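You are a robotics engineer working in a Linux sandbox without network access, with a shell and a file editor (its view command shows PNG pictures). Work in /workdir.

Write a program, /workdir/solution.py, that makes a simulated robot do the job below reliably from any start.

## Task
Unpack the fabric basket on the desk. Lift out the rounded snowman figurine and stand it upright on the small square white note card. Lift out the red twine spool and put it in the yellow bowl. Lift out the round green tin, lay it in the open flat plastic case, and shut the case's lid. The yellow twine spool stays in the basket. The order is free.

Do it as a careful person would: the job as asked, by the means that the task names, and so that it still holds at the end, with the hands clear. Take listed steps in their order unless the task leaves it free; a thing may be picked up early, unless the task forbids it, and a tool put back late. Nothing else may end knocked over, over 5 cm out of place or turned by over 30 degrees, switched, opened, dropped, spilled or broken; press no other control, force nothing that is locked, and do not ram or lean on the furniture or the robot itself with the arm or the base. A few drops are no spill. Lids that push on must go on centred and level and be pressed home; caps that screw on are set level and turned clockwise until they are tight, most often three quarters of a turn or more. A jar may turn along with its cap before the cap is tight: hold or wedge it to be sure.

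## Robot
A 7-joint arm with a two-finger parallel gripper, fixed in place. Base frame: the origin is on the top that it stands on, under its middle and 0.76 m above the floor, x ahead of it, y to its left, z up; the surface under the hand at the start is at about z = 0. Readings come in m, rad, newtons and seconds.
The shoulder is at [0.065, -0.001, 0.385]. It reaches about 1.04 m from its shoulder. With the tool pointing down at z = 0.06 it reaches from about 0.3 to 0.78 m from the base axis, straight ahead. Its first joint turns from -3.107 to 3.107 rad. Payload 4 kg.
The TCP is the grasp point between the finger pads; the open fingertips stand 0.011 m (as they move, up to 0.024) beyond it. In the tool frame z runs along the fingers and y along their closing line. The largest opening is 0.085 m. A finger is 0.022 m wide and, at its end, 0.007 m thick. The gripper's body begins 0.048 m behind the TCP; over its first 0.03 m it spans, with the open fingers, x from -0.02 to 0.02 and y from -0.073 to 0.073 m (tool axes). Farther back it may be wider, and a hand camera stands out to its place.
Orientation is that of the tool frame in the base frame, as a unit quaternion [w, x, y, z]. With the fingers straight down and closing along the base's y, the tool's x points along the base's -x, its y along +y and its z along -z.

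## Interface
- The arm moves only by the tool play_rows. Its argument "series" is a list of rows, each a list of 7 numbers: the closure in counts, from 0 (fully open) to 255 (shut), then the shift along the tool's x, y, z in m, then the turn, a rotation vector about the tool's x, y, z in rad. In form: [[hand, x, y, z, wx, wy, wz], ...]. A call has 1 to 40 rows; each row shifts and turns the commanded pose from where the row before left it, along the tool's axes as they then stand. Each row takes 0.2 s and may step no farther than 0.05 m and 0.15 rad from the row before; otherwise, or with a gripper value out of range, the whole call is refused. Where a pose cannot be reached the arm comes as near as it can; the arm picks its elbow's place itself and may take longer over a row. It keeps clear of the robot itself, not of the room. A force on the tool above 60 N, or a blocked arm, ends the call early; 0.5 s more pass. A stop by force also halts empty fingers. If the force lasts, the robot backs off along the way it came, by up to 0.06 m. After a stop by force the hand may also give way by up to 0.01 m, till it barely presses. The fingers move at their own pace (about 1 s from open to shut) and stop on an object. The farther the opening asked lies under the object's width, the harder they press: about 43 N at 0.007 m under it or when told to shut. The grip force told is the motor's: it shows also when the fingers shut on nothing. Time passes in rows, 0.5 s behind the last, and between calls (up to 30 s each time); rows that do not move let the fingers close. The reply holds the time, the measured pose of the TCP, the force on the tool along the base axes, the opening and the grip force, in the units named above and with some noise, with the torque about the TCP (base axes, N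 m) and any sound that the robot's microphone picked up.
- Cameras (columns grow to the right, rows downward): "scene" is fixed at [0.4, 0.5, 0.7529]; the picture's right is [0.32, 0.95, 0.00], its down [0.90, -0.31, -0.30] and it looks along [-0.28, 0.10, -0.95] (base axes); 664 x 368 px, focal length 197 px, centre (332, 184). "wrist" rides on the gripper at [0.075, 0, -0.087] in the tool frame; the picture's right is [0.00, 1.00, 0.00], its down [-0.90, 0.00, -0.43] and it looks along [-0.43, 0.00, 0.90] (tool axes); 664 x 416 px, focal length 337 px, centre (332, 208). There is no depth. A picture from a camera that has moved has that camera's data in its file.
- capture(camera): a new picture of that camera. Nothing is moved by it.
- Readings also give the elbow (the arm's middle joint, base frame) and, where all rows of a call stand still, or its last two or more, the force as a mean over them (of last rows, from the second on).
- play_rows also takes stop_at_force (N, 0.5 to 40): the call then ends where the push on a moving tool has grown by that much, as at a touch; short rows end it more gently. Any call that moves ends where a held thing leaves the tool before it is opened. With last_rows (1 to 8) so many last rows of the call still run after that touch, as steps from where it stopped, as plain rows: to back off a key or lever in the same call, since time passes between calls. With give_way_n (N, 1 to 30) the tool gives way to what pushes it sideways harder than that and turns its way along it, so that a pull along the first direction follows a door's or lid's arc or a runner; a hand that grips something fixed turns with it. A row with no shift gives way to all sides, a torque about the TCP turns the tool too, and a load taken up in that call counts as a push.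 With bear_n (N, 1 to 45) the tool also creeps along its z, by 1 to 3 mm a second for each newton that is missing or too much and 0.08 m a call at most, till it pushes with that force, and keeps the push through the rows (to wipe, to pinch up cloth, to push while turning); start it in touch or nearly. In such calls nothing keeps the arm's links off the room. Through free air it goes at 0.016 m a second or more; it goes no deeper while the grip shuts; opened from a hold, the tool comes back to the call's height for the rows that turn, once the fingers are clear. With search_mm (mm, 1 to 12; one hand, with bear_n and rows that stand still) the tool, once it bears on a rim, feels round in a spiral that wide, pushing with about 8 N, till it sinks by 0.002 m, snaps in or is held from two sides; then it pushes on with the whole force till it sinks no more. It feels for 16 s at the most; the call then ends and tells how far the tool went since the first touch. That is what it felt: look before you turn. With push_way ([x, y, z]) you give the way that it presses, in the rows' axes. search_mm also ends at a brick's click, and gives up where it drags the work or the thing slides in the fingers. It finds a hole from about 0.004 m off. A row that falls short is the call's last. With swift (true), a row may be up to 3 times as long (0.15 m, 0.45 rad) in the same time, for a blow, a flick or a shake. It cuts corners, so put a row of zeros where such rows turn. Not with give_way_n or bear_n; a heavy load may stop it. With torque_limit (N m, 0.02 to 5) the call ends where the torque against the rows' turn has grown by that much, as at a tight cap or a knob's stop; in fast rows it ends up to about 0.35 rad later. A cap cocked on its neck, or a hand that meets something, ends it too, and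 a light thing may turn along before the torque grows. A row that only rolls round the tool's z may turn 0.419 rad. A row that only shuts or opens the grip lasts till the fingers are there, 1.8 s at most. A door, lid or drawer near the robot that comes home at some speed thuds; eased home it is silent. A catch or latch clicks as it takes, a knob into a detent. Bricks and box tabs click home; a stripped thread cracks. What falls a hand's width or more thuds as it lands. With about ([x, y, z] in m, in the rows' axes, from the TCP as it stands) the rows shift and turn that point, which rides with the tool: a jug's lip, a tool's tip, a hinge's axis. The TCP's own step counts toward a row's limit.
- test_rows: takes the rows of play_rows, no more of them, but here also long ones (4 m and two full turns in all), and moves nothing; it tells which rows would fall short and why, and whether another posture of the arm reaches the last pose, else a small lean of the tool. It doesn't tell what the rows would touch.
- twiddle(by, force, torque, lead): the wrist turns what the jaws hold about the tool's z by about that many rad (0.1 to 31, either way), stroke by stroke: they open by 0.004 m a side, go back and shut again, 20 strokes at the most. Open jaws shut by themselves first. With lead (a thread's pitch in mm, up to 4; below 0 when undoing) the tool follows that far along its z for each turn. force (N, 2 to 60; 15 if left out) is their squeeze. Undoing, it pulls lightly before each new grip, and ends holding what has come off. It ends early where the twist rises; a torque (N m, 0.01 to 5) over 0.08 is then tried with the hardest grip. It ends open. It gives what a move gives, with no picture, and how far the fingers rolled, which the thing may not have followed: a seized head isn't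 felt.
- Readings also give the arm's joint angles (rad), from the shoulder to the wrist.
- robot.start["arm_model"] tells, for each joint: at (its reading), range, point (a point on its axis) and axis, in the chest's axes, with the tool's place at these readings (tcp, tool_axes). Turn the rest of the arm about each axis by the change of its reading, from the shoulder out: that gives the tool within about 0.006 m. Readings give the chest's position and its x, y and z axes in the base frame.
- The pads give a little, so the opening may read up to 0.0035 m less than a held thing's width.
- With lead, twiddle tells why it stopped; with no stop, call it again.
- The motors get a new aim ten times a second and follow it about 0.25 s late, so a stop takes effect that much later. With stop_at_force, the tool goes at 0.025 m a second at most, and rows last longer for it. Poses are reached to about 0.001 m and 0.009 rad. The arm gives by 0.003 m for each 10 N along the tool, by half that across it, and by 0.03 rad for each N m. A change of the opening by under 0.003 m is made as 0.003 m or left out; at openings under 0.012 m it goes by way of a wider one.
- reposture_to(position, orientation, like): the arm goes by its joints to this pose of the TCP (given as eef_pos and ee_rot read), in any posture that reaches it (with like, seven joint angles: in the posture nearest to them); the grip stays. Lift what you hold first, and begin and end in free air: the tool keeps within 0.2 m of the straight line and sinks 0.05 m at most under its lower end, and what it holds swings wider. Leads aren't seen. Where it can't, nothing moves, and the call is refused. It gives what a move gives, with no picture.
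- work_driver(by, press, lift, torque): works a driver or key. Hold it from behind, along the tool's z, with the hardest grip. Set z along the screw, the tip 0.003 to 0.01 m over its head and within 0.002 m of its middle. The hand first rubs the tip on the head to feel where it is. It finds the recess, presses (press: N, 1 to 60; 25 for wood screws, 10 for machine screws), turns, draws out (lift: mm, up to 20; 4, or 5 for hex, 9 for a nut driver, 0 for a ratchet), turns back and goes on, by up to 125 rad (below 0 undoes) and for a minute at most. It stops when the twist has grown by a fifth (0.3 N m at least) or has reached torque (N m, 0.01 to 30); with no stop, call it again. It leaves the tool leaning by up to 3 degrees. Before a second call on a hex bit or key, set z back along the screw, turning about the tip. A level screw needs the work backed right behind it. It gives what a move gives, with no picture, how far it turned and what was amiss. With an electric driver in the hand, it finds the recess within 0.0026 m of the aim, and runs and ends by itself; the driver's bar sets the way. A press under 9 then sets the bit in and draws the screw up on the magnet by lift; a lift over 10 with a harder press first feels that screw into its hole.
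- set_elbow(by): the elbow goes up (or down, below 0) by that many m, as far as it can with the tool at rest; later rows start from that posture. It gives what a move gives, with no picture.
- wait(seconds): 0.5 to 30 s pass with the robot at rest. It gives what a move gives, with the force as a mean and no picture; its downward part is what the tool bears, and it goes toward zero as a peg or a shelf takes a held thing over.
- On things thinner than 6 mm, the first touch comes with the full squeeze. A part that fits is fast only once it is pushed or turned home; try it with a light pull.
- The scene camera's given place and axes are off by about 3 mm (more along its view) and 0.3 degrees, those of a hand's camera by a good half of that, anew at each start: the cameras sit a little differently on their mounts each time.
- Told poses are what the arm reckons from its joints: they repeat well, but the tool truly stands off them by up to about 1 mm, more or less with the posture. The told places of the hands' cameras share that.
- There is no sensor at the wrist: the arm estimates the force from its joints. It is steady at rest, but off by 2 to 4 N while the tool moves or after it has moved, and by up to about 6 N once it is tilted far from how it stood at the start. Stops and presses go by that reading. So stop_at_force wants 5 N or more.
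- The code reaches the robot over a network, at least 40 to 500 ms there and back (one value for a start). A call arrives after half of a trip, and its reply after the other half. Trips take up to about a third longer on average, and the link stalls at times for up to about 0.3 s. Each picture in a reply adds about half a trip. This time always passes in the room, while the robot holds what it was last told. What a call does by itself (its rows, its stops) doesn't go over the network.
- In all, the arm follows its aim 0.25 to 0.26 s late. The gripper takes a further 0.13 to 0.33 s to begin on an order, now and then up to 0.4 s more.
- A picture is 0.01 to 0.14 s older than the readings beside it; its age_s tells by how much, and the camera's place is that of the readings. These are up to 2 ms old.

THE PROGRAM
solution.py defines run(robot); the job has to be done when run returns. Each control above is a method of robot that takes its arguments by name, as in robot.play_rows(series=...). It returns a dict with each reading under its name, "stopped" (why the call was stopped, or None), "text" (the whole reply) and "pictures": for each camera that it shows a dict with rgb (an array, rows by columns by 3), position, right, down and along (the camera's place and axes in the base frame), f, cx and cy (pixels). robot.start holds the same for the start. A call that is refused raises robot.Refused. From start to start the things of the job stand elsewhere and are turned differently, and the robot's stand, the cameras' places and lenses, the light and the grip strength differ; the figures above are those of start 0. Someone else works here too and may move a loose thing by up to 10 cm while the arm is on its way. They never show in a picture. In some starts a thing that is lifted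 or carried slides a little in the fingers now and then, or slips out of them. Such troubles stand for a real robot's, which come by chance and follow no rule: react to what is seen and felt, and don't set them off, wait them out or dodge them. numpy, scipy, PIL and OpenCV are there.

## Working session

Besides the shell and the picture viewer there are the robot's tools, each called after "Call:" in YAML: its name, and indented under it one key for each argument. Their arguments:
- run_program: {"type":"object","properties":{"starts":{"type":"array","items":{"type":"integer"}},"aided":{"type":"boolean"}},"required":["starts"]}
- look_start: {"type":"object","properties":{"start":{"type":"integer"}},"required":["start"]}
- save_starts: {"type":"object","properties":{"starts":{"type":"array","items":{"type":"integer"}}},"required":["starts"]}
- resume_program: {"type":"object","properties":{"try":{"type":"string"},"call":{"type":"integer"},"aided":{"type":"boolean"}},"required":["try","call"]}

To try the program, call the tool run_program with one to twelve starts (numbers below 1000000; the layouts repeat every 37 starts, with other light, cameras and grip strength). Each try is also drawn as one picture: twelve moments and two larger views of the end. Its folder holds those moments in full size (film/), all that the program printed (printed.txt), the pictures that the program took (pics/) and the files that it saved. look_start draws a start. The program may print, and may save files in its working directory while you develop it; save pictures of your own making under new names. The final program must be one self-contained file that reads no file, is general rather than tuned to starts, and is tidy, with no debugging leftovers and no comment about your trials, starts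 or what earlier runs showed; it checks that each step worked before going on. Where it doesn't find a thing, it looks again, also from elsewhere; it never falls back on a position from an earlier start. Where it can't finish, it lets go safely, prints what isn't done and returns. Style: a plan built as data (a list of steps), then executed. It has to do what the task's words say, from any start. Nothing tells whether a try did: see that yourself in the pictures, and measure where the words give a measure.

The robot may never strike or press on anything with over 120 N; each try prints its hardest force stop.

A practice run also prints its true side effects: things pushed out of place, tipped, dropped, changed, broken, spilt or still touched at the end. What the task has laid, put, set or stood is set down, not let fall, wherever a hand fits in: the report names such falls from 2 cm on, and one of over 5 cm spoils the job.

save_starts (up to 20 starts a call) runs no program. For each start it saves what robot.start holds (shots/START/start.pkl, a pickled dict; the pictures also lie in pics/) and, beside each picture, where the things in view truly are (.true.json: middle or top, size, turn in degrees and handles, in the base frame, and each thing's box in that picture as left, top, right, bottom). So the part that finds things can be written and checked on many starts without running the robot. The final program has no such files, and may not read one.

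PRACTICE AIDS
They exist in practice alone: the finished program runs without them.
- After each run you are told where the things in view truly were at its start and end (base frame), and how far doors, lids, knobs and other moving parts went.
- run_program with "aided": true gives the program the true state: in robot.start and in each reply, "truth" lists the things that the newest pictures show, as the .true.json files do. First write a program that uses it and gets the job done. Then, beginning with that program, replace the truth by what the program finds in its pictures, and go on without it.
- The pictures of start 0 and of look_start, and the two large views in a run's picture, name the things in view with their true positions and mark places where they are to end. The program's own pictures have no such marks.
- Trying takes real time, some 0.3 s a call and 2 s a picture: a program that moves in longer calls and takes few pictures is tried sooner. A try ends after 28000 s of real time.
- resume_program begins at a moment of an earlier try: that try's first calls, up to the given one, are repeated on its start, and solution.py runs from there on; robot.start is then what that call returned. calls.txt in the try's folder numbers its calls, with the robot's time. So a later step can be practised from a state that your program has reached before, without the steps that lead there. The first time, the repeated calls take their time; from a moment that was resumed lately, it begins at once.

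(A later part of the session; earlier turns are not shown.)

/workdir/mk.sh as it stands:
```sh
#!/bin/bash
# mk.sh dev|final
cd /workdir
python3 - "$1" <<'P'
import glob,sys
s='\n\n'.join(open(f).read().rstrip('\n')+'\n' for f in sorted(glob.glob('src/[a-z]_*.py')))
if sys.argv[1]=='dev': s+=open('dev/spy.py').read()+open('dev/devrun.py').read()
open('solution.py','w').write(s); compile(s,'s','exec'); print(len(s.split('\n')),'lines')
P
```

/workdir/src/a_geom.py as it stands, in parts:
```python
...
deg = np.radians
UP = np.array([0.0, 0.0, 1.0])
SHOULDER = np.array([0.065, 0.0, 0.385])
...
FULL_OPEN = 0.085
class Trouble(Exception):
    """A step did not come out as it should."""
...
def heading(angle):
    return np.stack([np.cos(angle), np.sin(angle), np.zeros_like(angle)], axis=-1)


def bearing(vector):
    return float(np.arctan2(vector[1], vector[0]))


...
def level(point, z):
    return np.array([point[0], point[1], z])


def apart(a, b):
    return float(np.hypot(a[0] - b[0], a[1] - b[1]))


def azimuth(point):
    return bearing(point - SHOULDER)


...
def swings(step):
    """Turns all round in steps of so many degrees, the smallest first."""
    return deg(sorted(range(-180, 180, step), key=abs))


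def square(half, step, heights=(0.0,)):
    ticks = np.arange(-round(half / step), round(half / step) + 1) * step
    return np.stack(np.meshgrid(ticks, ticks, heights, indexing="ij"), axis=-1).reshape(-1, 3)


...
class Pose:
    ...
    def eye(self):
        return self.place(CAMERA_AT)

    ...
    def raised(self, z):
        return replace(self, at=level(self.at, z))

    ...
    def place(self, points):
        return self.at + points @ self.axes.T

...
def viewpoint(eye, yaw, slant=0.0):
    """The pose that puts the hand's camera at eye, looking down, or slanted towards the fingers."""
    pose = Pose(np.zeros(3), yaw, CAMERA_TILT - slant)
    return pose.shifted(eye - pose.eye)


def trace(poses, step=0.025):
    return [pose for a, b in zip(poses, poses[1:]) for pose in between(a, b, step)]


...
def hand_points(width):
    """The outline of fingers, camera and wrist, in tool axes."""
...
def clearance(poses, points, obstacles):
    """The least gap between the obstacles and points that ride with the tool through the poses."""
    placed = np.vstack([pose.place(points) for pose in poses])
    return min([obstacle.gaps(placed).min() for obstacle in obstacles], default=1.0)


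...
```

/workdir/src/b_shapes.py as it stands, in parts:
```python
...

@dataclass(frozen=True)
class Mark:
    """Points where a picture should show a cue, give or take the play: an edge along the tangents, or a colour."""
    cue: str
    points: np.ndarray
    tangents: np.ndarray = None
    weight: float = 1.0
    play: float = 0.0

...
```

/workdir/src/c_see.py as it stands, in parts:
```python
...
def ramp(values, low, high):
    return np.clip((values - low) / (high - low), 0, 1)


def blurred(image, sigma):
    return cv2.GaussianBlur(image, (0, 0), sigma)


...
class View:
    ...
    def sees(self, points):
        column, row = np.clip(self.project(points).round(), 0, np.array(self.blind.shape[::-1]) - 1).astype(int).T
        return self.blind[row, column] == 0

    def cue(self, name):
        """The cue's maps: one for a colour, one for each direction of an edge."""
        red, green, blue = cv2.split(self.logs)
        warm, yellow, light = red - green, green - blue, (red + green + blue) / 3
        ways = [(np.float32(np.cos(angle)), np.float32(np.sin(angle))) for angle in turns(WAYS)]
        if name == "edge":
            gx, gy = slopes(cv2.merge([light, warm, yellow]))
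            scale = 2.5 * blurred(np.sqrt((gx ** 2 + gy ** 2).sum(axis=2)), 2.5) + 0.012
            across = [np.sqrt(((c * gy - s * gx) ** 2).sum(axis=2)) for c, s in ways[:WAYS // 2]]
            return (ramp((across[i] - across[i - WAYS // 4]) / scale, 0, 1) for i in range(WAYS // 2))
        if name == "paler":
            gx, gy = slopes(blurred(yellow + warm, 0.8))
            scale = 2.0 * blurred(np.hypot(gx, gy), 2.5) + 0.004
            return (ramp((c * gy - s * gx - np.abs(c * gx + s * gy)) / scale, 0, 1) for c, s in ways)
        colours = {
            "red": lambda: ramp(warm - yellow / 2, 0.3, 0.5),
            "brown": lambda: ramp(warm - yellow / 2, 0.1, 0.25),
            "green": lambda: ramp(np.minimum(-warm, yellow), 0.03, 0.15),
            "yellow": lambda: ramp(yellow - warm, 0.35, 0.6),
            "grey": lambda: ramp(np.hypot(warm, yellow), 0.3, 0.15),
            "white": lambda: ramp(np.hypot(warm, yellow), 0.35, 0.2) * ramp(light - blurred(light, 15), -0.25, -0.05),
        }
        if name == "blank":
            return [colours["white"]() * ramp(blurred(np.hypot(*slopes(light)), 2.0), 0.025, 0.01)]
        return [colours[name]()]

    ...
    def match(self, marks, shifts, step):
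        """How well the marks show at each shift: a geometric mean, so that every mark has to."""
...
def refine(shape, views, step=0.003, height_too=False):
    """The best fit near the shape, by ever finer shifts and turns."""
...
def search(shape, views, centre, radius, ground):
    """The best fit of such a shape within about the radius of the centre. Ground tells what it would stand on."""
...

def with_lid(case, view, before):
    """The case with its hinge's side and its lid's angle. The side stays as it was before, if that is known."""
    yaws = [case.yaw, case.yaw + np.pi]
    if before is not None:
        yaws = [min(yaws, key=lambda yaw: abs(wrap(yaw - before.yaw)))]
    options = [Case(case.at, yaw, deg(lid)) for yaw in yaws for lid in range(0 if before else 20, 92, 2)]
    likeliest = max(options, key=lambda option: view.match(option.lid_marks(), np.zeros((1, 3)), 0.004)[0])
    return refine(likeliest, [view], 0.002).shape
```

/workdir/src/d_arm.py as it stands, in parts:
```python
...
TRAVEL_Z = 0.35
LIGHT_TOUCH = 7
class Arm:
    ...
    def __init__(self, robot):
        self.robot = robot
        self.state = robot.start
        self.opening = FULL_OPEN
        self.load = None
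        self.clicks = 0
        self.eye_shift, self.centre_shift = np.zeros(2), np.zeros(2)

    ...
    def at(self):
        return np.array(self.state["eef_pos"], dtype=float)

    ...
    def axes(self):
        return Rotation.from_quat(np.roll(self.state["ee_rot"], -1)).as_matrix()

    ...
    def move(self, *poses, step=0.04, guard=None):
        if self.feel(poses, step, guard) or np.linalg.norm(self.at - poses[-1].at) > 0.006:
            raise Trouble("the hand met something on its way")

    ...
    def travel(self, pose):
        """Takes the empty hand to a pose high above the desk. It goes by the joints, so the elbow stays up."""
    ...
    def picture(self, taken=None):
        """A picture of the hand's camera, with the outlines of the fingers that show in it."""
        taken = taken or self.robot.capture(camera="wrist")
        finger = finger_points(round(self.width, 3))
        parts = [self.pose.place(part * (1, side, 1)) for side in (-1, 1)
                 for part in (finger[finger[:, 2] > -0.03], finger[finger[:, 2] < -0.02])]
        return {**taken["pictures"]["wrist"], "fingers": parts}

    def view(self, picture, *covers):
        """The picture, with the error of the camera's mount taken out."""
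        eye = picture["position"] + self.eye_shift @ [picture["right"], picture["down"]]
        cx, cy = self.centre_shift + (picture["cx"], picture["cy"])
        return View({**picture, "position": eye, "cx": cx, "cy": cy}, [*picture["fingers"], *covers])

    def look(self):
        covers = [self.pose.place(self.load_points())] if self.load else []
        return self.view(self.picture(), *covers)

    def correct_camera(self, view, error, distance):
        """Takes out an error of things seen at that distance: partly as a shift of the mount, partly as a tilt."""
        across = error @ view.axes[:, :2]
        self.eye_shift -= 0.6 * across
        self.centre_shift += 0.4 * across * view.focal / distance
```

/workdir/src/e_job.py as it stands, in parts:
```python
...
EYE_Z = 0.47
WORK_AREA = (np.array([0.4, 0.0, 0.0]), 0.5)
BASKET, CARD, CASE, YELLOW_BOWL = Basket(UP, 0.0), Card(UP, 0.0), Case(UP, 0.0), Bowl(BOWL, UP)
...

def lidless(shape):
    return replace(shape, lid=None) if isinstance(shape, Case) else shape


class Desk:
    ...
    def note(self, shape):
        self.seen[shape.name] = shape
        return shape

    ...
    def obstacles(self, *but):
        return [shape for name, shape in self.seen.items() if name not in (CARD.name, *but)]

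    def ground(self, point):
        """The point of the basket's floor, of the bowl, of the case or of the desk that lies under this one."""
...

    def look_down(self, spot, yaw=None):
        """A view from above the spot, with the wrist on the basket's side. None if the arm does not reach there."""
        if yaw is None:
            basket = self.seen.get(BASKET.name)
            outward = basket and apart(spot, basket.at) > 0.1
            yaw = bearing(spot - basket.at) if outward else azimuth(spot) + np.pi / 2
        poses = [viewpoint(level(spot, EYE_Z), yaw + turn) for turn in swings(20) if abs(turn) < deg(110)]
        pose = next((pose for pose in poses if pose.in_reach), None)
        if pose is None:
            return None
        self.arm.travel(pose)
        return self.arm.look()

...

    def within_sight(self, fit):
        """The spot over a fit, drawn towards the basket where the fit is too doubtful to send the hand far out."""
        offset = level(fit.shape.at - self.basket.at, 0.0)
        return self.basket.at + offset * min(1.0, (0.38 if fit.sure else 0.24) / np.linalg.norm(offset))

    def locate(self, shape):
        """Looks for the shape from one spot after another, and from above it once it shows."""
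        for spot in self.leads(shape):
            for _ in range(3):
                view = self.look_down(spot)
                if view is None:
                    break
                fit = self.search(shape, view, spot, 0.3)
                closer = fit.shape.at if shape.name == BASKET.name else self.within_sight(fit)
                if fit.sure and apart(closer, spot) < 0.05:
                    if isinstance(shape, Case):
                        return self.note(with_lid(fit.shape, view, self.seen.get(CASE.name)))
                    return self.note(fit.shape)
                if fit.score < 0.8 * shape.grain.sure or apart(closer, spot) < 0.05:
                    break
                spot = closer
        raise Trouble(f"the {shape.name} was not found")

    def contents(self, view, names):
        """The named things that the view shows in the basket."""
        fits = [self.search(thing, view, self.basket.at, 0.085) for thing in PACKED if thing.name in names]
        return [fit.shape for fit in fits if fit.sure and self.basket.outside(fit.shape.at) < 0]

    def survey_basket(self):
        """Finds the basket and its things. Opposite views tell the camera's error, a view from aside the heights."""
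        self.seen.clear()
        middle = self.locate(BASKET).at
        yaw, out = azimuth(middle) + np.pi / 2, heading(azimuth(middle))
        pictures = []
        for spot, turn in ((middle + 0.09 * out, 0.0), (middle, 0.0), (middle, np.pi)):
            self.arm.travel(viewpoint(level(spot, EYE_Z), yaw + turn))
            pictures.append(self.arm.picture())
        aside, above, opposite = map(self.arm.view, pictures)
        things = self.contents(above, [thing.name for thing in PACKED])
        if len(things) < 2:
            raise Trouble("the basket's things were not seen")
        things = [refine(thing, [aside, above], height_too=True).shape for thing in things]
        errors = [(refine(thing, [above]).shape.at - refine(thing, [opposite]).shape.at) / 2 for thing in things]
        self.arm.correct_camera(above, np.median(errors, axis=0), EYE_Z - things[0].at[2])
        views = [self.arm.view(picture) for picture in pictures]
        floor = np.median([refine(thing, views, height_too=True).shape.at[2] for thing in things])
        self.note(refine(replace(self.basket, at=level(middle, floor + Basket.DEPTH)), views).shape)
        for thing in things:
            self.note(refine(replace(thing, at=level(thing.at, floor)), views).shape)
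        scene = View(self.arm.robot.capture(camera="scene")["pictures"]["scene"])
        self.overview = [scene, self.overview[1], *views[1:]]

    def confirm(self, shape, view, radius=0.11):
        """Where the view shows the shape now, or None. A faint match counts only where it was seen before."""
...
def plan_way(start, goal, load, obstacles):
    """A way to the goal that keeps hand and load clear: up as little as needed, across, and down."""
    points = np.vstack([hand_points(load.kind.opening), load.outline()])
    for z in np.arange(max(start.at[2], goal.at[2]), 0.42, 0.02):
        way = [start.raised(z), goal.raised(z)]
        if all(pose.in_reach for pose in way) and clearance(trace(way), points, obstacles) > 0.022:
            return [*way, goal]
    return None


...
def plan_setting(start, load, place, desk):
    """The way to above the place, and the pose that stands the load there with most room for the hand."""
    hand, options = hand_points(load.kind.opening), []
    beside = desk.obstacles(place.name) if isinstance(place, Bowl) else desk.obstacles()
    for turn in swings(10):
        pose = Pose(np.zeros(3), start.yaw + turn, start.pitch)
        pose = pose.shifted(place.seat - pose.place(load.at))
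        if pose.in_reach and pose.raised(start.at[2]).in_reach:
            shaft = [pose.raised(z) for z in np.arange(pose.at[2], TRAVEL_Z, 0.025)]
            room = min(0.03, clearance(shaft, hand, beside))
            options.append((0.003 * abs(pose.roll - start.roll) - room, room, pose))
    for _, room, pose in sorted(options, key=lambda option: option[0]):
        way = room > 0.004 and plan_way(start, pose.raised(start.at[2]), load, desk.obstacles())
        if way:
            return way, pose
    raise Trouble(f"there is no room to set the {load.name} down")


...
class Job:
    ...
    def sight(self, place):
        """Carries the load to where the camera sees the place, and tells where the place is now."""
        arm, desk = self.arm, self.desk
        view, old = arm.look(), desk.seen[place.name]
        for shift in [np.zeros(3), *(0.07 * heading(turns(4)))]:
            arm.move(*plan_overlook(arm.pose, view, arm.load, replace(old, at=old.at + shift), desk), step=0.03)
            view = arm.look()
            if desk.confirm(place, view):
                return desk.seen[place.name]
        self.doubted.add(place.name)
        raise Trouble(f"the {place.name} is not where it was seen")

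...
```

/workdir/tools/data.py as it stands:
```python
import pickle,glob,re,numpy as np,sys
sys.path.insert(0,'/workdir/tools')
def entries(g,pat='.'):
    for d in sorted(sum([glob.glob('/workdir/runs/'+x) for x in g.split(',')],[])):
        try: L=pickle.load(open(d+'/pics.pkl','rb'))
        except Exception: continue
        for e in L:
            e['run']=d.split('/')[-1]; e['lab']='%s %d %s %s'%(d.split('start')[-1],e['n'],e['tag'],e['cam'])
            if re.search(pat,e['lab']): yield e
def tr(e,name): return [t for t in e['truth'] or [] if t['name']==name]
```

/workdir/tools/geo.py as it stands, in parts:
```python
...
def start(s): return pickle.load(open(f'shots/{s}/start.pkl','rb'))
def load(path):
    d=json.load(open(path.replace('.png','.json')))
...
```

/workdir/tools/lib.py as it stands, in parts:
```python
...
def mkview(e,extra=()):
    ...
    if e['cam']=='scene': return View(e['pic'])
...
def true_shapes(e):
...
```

```bash
cd /workdir && cat > tools/ed.py <<'E'
def edit(p,*pairs):
    s=open(p).read()
    for a,b in pairs:
        if isinstance(a,tuple):
            i=s.index(a[0]); j=s.index(a[1],i); s=s[:i]+b+s[j:]
        else:
            assert s.count(a)==1,(s.count(a),a)
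            s=s.replace(a,b)
    open(p,'w').write(s)
E
python3 - <<'E'
exec(open('tools/ed.py').read())
edit('src/d_arm.py',
('np.zeros(2), np.zeros(2)','np.zeros(3), np.zeros(2)'),
('self.eye_shift @ [picture["right"], picture["down"]]','self.eye_shift @ [picture["right"], picture["down"], picture["along"]]'),
('''        across = error @ view.axes[:, :2]
        self.eye_shift -= 0.6 * across
        self.centre_shift += 0.4 * across * view.focal / distance
''','''        local = error @ view.axes
        self.eye_shift -= local * (0.6, 0.6, 1.0)
        self.centre_shift += 0.4 * local[:2] * view.focal / distance
'''))
edit('src/c_see.py',
('''            "white": lambda:''','''            "glare": lambda: ramp(blurred(blue, 1.0) - np.percentile(green, 99), -0.12, -0.05),
            "white": lambda:'''),
('''def with_lid(case''','''def glare(views, spots):
    """How washed out the desk is round each spot, from 0 to 1."""
    patch = [Mark("glare", square(0.03, 0.01))]
    return np.mean([view.match(patch, np.array(spots), 0.0) for view in views], axis=0)


def with_lid(case'''))
edit('src/e_job.py',
(('    def look_down(self','    def within_sight('),'''    def look_down(self, spot, yaw=None, height=EYE_Z):
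        """A view from above the spot, with the wrist on the basket's side. None if the hand cannot get there."""
        if yaw is None:
            basket = self.seen.get(BASKET.name)
            outward = basket and apart(spot, basket.at) > 0.1
            yaw = bearing(spot - basket.at) if outward else azimuth(spot) + np.pi / 2
        slant = 0.0 if height == EYE_Z else deg(15)
        for turn in swings(20)[:11]:
            pose = viewpoint(level(spot, height), yaw + turn, slant)
            high = pose.raised(max(pose.at[2], TRAVEL_Z))
            if (pose.in_reach and high.in_reach
                    and clearance([pose, *trace([high, pose])], hand_points(FULL_OPEN), self.obstacles()) > 0.02):
                self.arm.travel(high)
                if pose.at[2] < TRAVEL_Z:
                    self.arm.move(pose, guard=LIGHT_TOUCH)
                return self.arm.look()
        return None

    def leads(self, shape):
        """Where to look from: where it was last seen, where the overview hints at, into glare, and then all round."""
        if shape.name in self.seen:
            yield Lead(self.seen[shape.name].at)
        centre, radius = WORK_AREA if shape is BASKET else (self.basket.at, 0.4)
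        hint = search(shape, self.overview, centre, radius, self.ground)
        if shape is BASKET:
            yield Lead(hint.shape.at)
            yield from (Lead(SHOULDER + 0.42 * heading(turn)) for turn in deg([0, 30, -30, 60, -60]))
            return
        yield Lead(self.within_sight(hint))
        if shape is CARD:
            yield from self.glare_leads()
        for turn in swings(45):
            yield Lead(centre + 0.22 * heading(bearing(hint.shape.at - centre) + turn))

    def glare_leads(self):
        """Close views of washed-out patches of desk. A picture filled with bright desk is exposed less."""
        spots = [spot for spot in level(self.basket.at, 0.0) + square(0.33, 0.03)
                 if 0.2 < apart(spot, self.basket.at) < 0.33 and self.ground(spot)[2] == 0]
        shine = glare(self.overview, spots)
        while shine.max() > 0.3:
            spot = np.average(spots, axis=0, weights=shine ** 4 * [apart(s, spots[shine.argmax()]) < 0.1 for s in spots])
            for height, turn in product((0.28, 0.22), deg([0, -80, 80])):
                yield Lead(spot, bearing(spot - self.basket.at) + turn, height)
            shine[[apart(other, spot) < 0.12 for other in spots]] = 0

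'''),
(('    def locate(self','    def contents('),'''    def locate(self, shape):
        """Looks for the shape from one spot after another, and from above it once it shows."""
        for lead in self.leads(shape):
            spot = lead.spot
            for _ in range(3):
                view = self.look_down(spot, lead.yaw, lead.height)
                if view is None:
                    break
                fit = self.search(shape, view, spot, 0.64 * lead.height)
                closer = fit.shape.at if shape is BASKET else self.within_sight(fit)
                near = apart(closer, spot) < (0.05 if lead.height == EYE_Z else 0.15)
                if fit.sure and near:
                    return self.note(with_lid(fit.shape, view, self.seen.get(CASE.name)) if shape is CASE else fit.shape)
                if fit.score < 0.85 * shape.grain.sure or near:
                    break
                spot = closer
        raise Trouble(f"the {shape.name} was not found")

'''),
('''def lidless(shape):''','''@dataclass(frozen=True)
class Lead:
    spot: np.ndarray
    yaw: float = None
    height: float = EYE_Z


def lidless(shape):'''),
('''Opposite views tell the camera's error, a view from aside the heights."""''','''Opposite views and the bowl on the desk tell the camera's error."""'''),
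(('        views = [self.arm.view(picture) for picture in pictures]\n','        for thing in things:'),'''        views = [self.arm.view(picture) for picture in pictures]
        bowl = search(YELLOW_BOWL, views, middle, 0.3, self.ground)
        if bowl.sure:
            self.arm.correct_camera(above, refine(bowl.shape, views, height_too=True).shape.at * UP, EYE_Z)
            views = [self.arm.view(picture) for picture in pictures]
        floor = self.note(refine(self.basket, views, height_too=True).shape).floor
'''),
('''        if all(pose.in_reach for pose in way) and clearance(trace(way), points, obstacles) > 0.022:''',
'''        poses = [*way, *trace(way)]
        if all(pose.in_reach for pose in poses) and clearance(poses, points, obstacles) > 0.022:'''),
('room = min(0.03, clearance(shaft, hand, beside))','room = min(0.025, clearance(shaft, hand, beside))'),
('0.003 * abs(pose.roll - start.roll) - room','0.004 * abs(pose.roll - start.roll) - room'),
('''            if desk.confirm(place, view):
                return desk.seen[place.name]
''','''            if desk.confirm(place, view) or (place is CARD and glare([view], [old.at])[0] > 0.6):
                return desk.seen[place.name]
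'''),
('''        """Carries the load to where the camera sees the place, and tells where the place is now."""''','''        """Carries the load to where the camera sees the place, and tells where it is now. Glare tells nothing new."""'''))
E
cat > tools/cd.py <<'E'
exec(open('/workdir/tools/lib.py').read())
if len(sys.argv)>2: exec(open(sys.argv[2]).read())
T=[];F=[];G=[];card={}
for e in entries(sys.argv[1],'wrist'):
    S=true_shapes(e); c=card[e['run']]=S.get('note card',card.get(e['run']))
    if c is None or not (re.search('locate:(card|bowl)|sight:card',e['tag']) or '017' in e['run']): continue
    if '016_start87' in e['run'] and e['n']>60: continue
    v=mkview(e); vis=v.sees(c.at+square(.03,.03)).all() and apart(v.eye,c.at)<.2
    if vis: T.append((round(refine(c,[v]).score,2),e['run'][-2:],e['n'],round(float(glare([v],[c.at])[0]),2)))
    f=search(CARD,[v],level(v.eye,0),.64*v.eye[2],lambda p:level(p,0))
    if apart(f.shape.at,c.at)>.006: F.append((round(f.score,2),e['run'][-2:],e['n'],round(apart(f.shape.at,c.at),2)))
print('true',[t for t in sorted(T) if t[1]!='87'][:8],np.median([t[0] for t in T if t[1]!='87'])); print('87',[(t[0],t[3]) for t in sorted(T) if t[1]=='87']); print('false',sorted(F)[::-1][:10])
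E
python3 tools/cd.py '011*,012*,013*,016*,017*'
```

```text
true [(0.6, '85', 17, 0.8), (0.62, '74', 21, 0.78), (0.63, '86', 17, 0.73), (0.64, '84', 23, 0.73), (0.65, '76', 19, 0.77), (0.65, '84', 21, 0.76), (0.66, '79', 32, 0.79), (0.66, '85', 32, 0.74)] 0.71
87 [(0.13, 1.0), (0.15, 1.0), (0.17, 1.0), (0.17, 0.94), (0.18, 0.97), (0.19, 1.0), (0.19, 0.99), (0.22, 0.98), (0.23, 0.92), (0.24, 0.95), (0.26, 0.91), (0.3, 0.93), (0.38, 0.92), (0.39, 0.88), (0.42, 0.85), (0.43, 0.84), (0.47, 0.86), (0.49, 0.83), (0.52, 0.77), (0.54, 0.41), (0.58, 0.82), (0.61, 0.75), (0.64, 0.72)]
false [(0.43, '87', 47, 0.31), (0.42, '87', 17, 0.31), (0.41, '87', 29, 0.24), (0.41, '87', 27, 0.31), (0.41, '87', 21, 0.31), (0.41, '87', 15, 0.31), (0.41, '74', 17, 0.19), (0.4, '87', 41, 0.29), (0.4, '87', 29, 0.29), (0.39, '87', 41, 0.31)]
```

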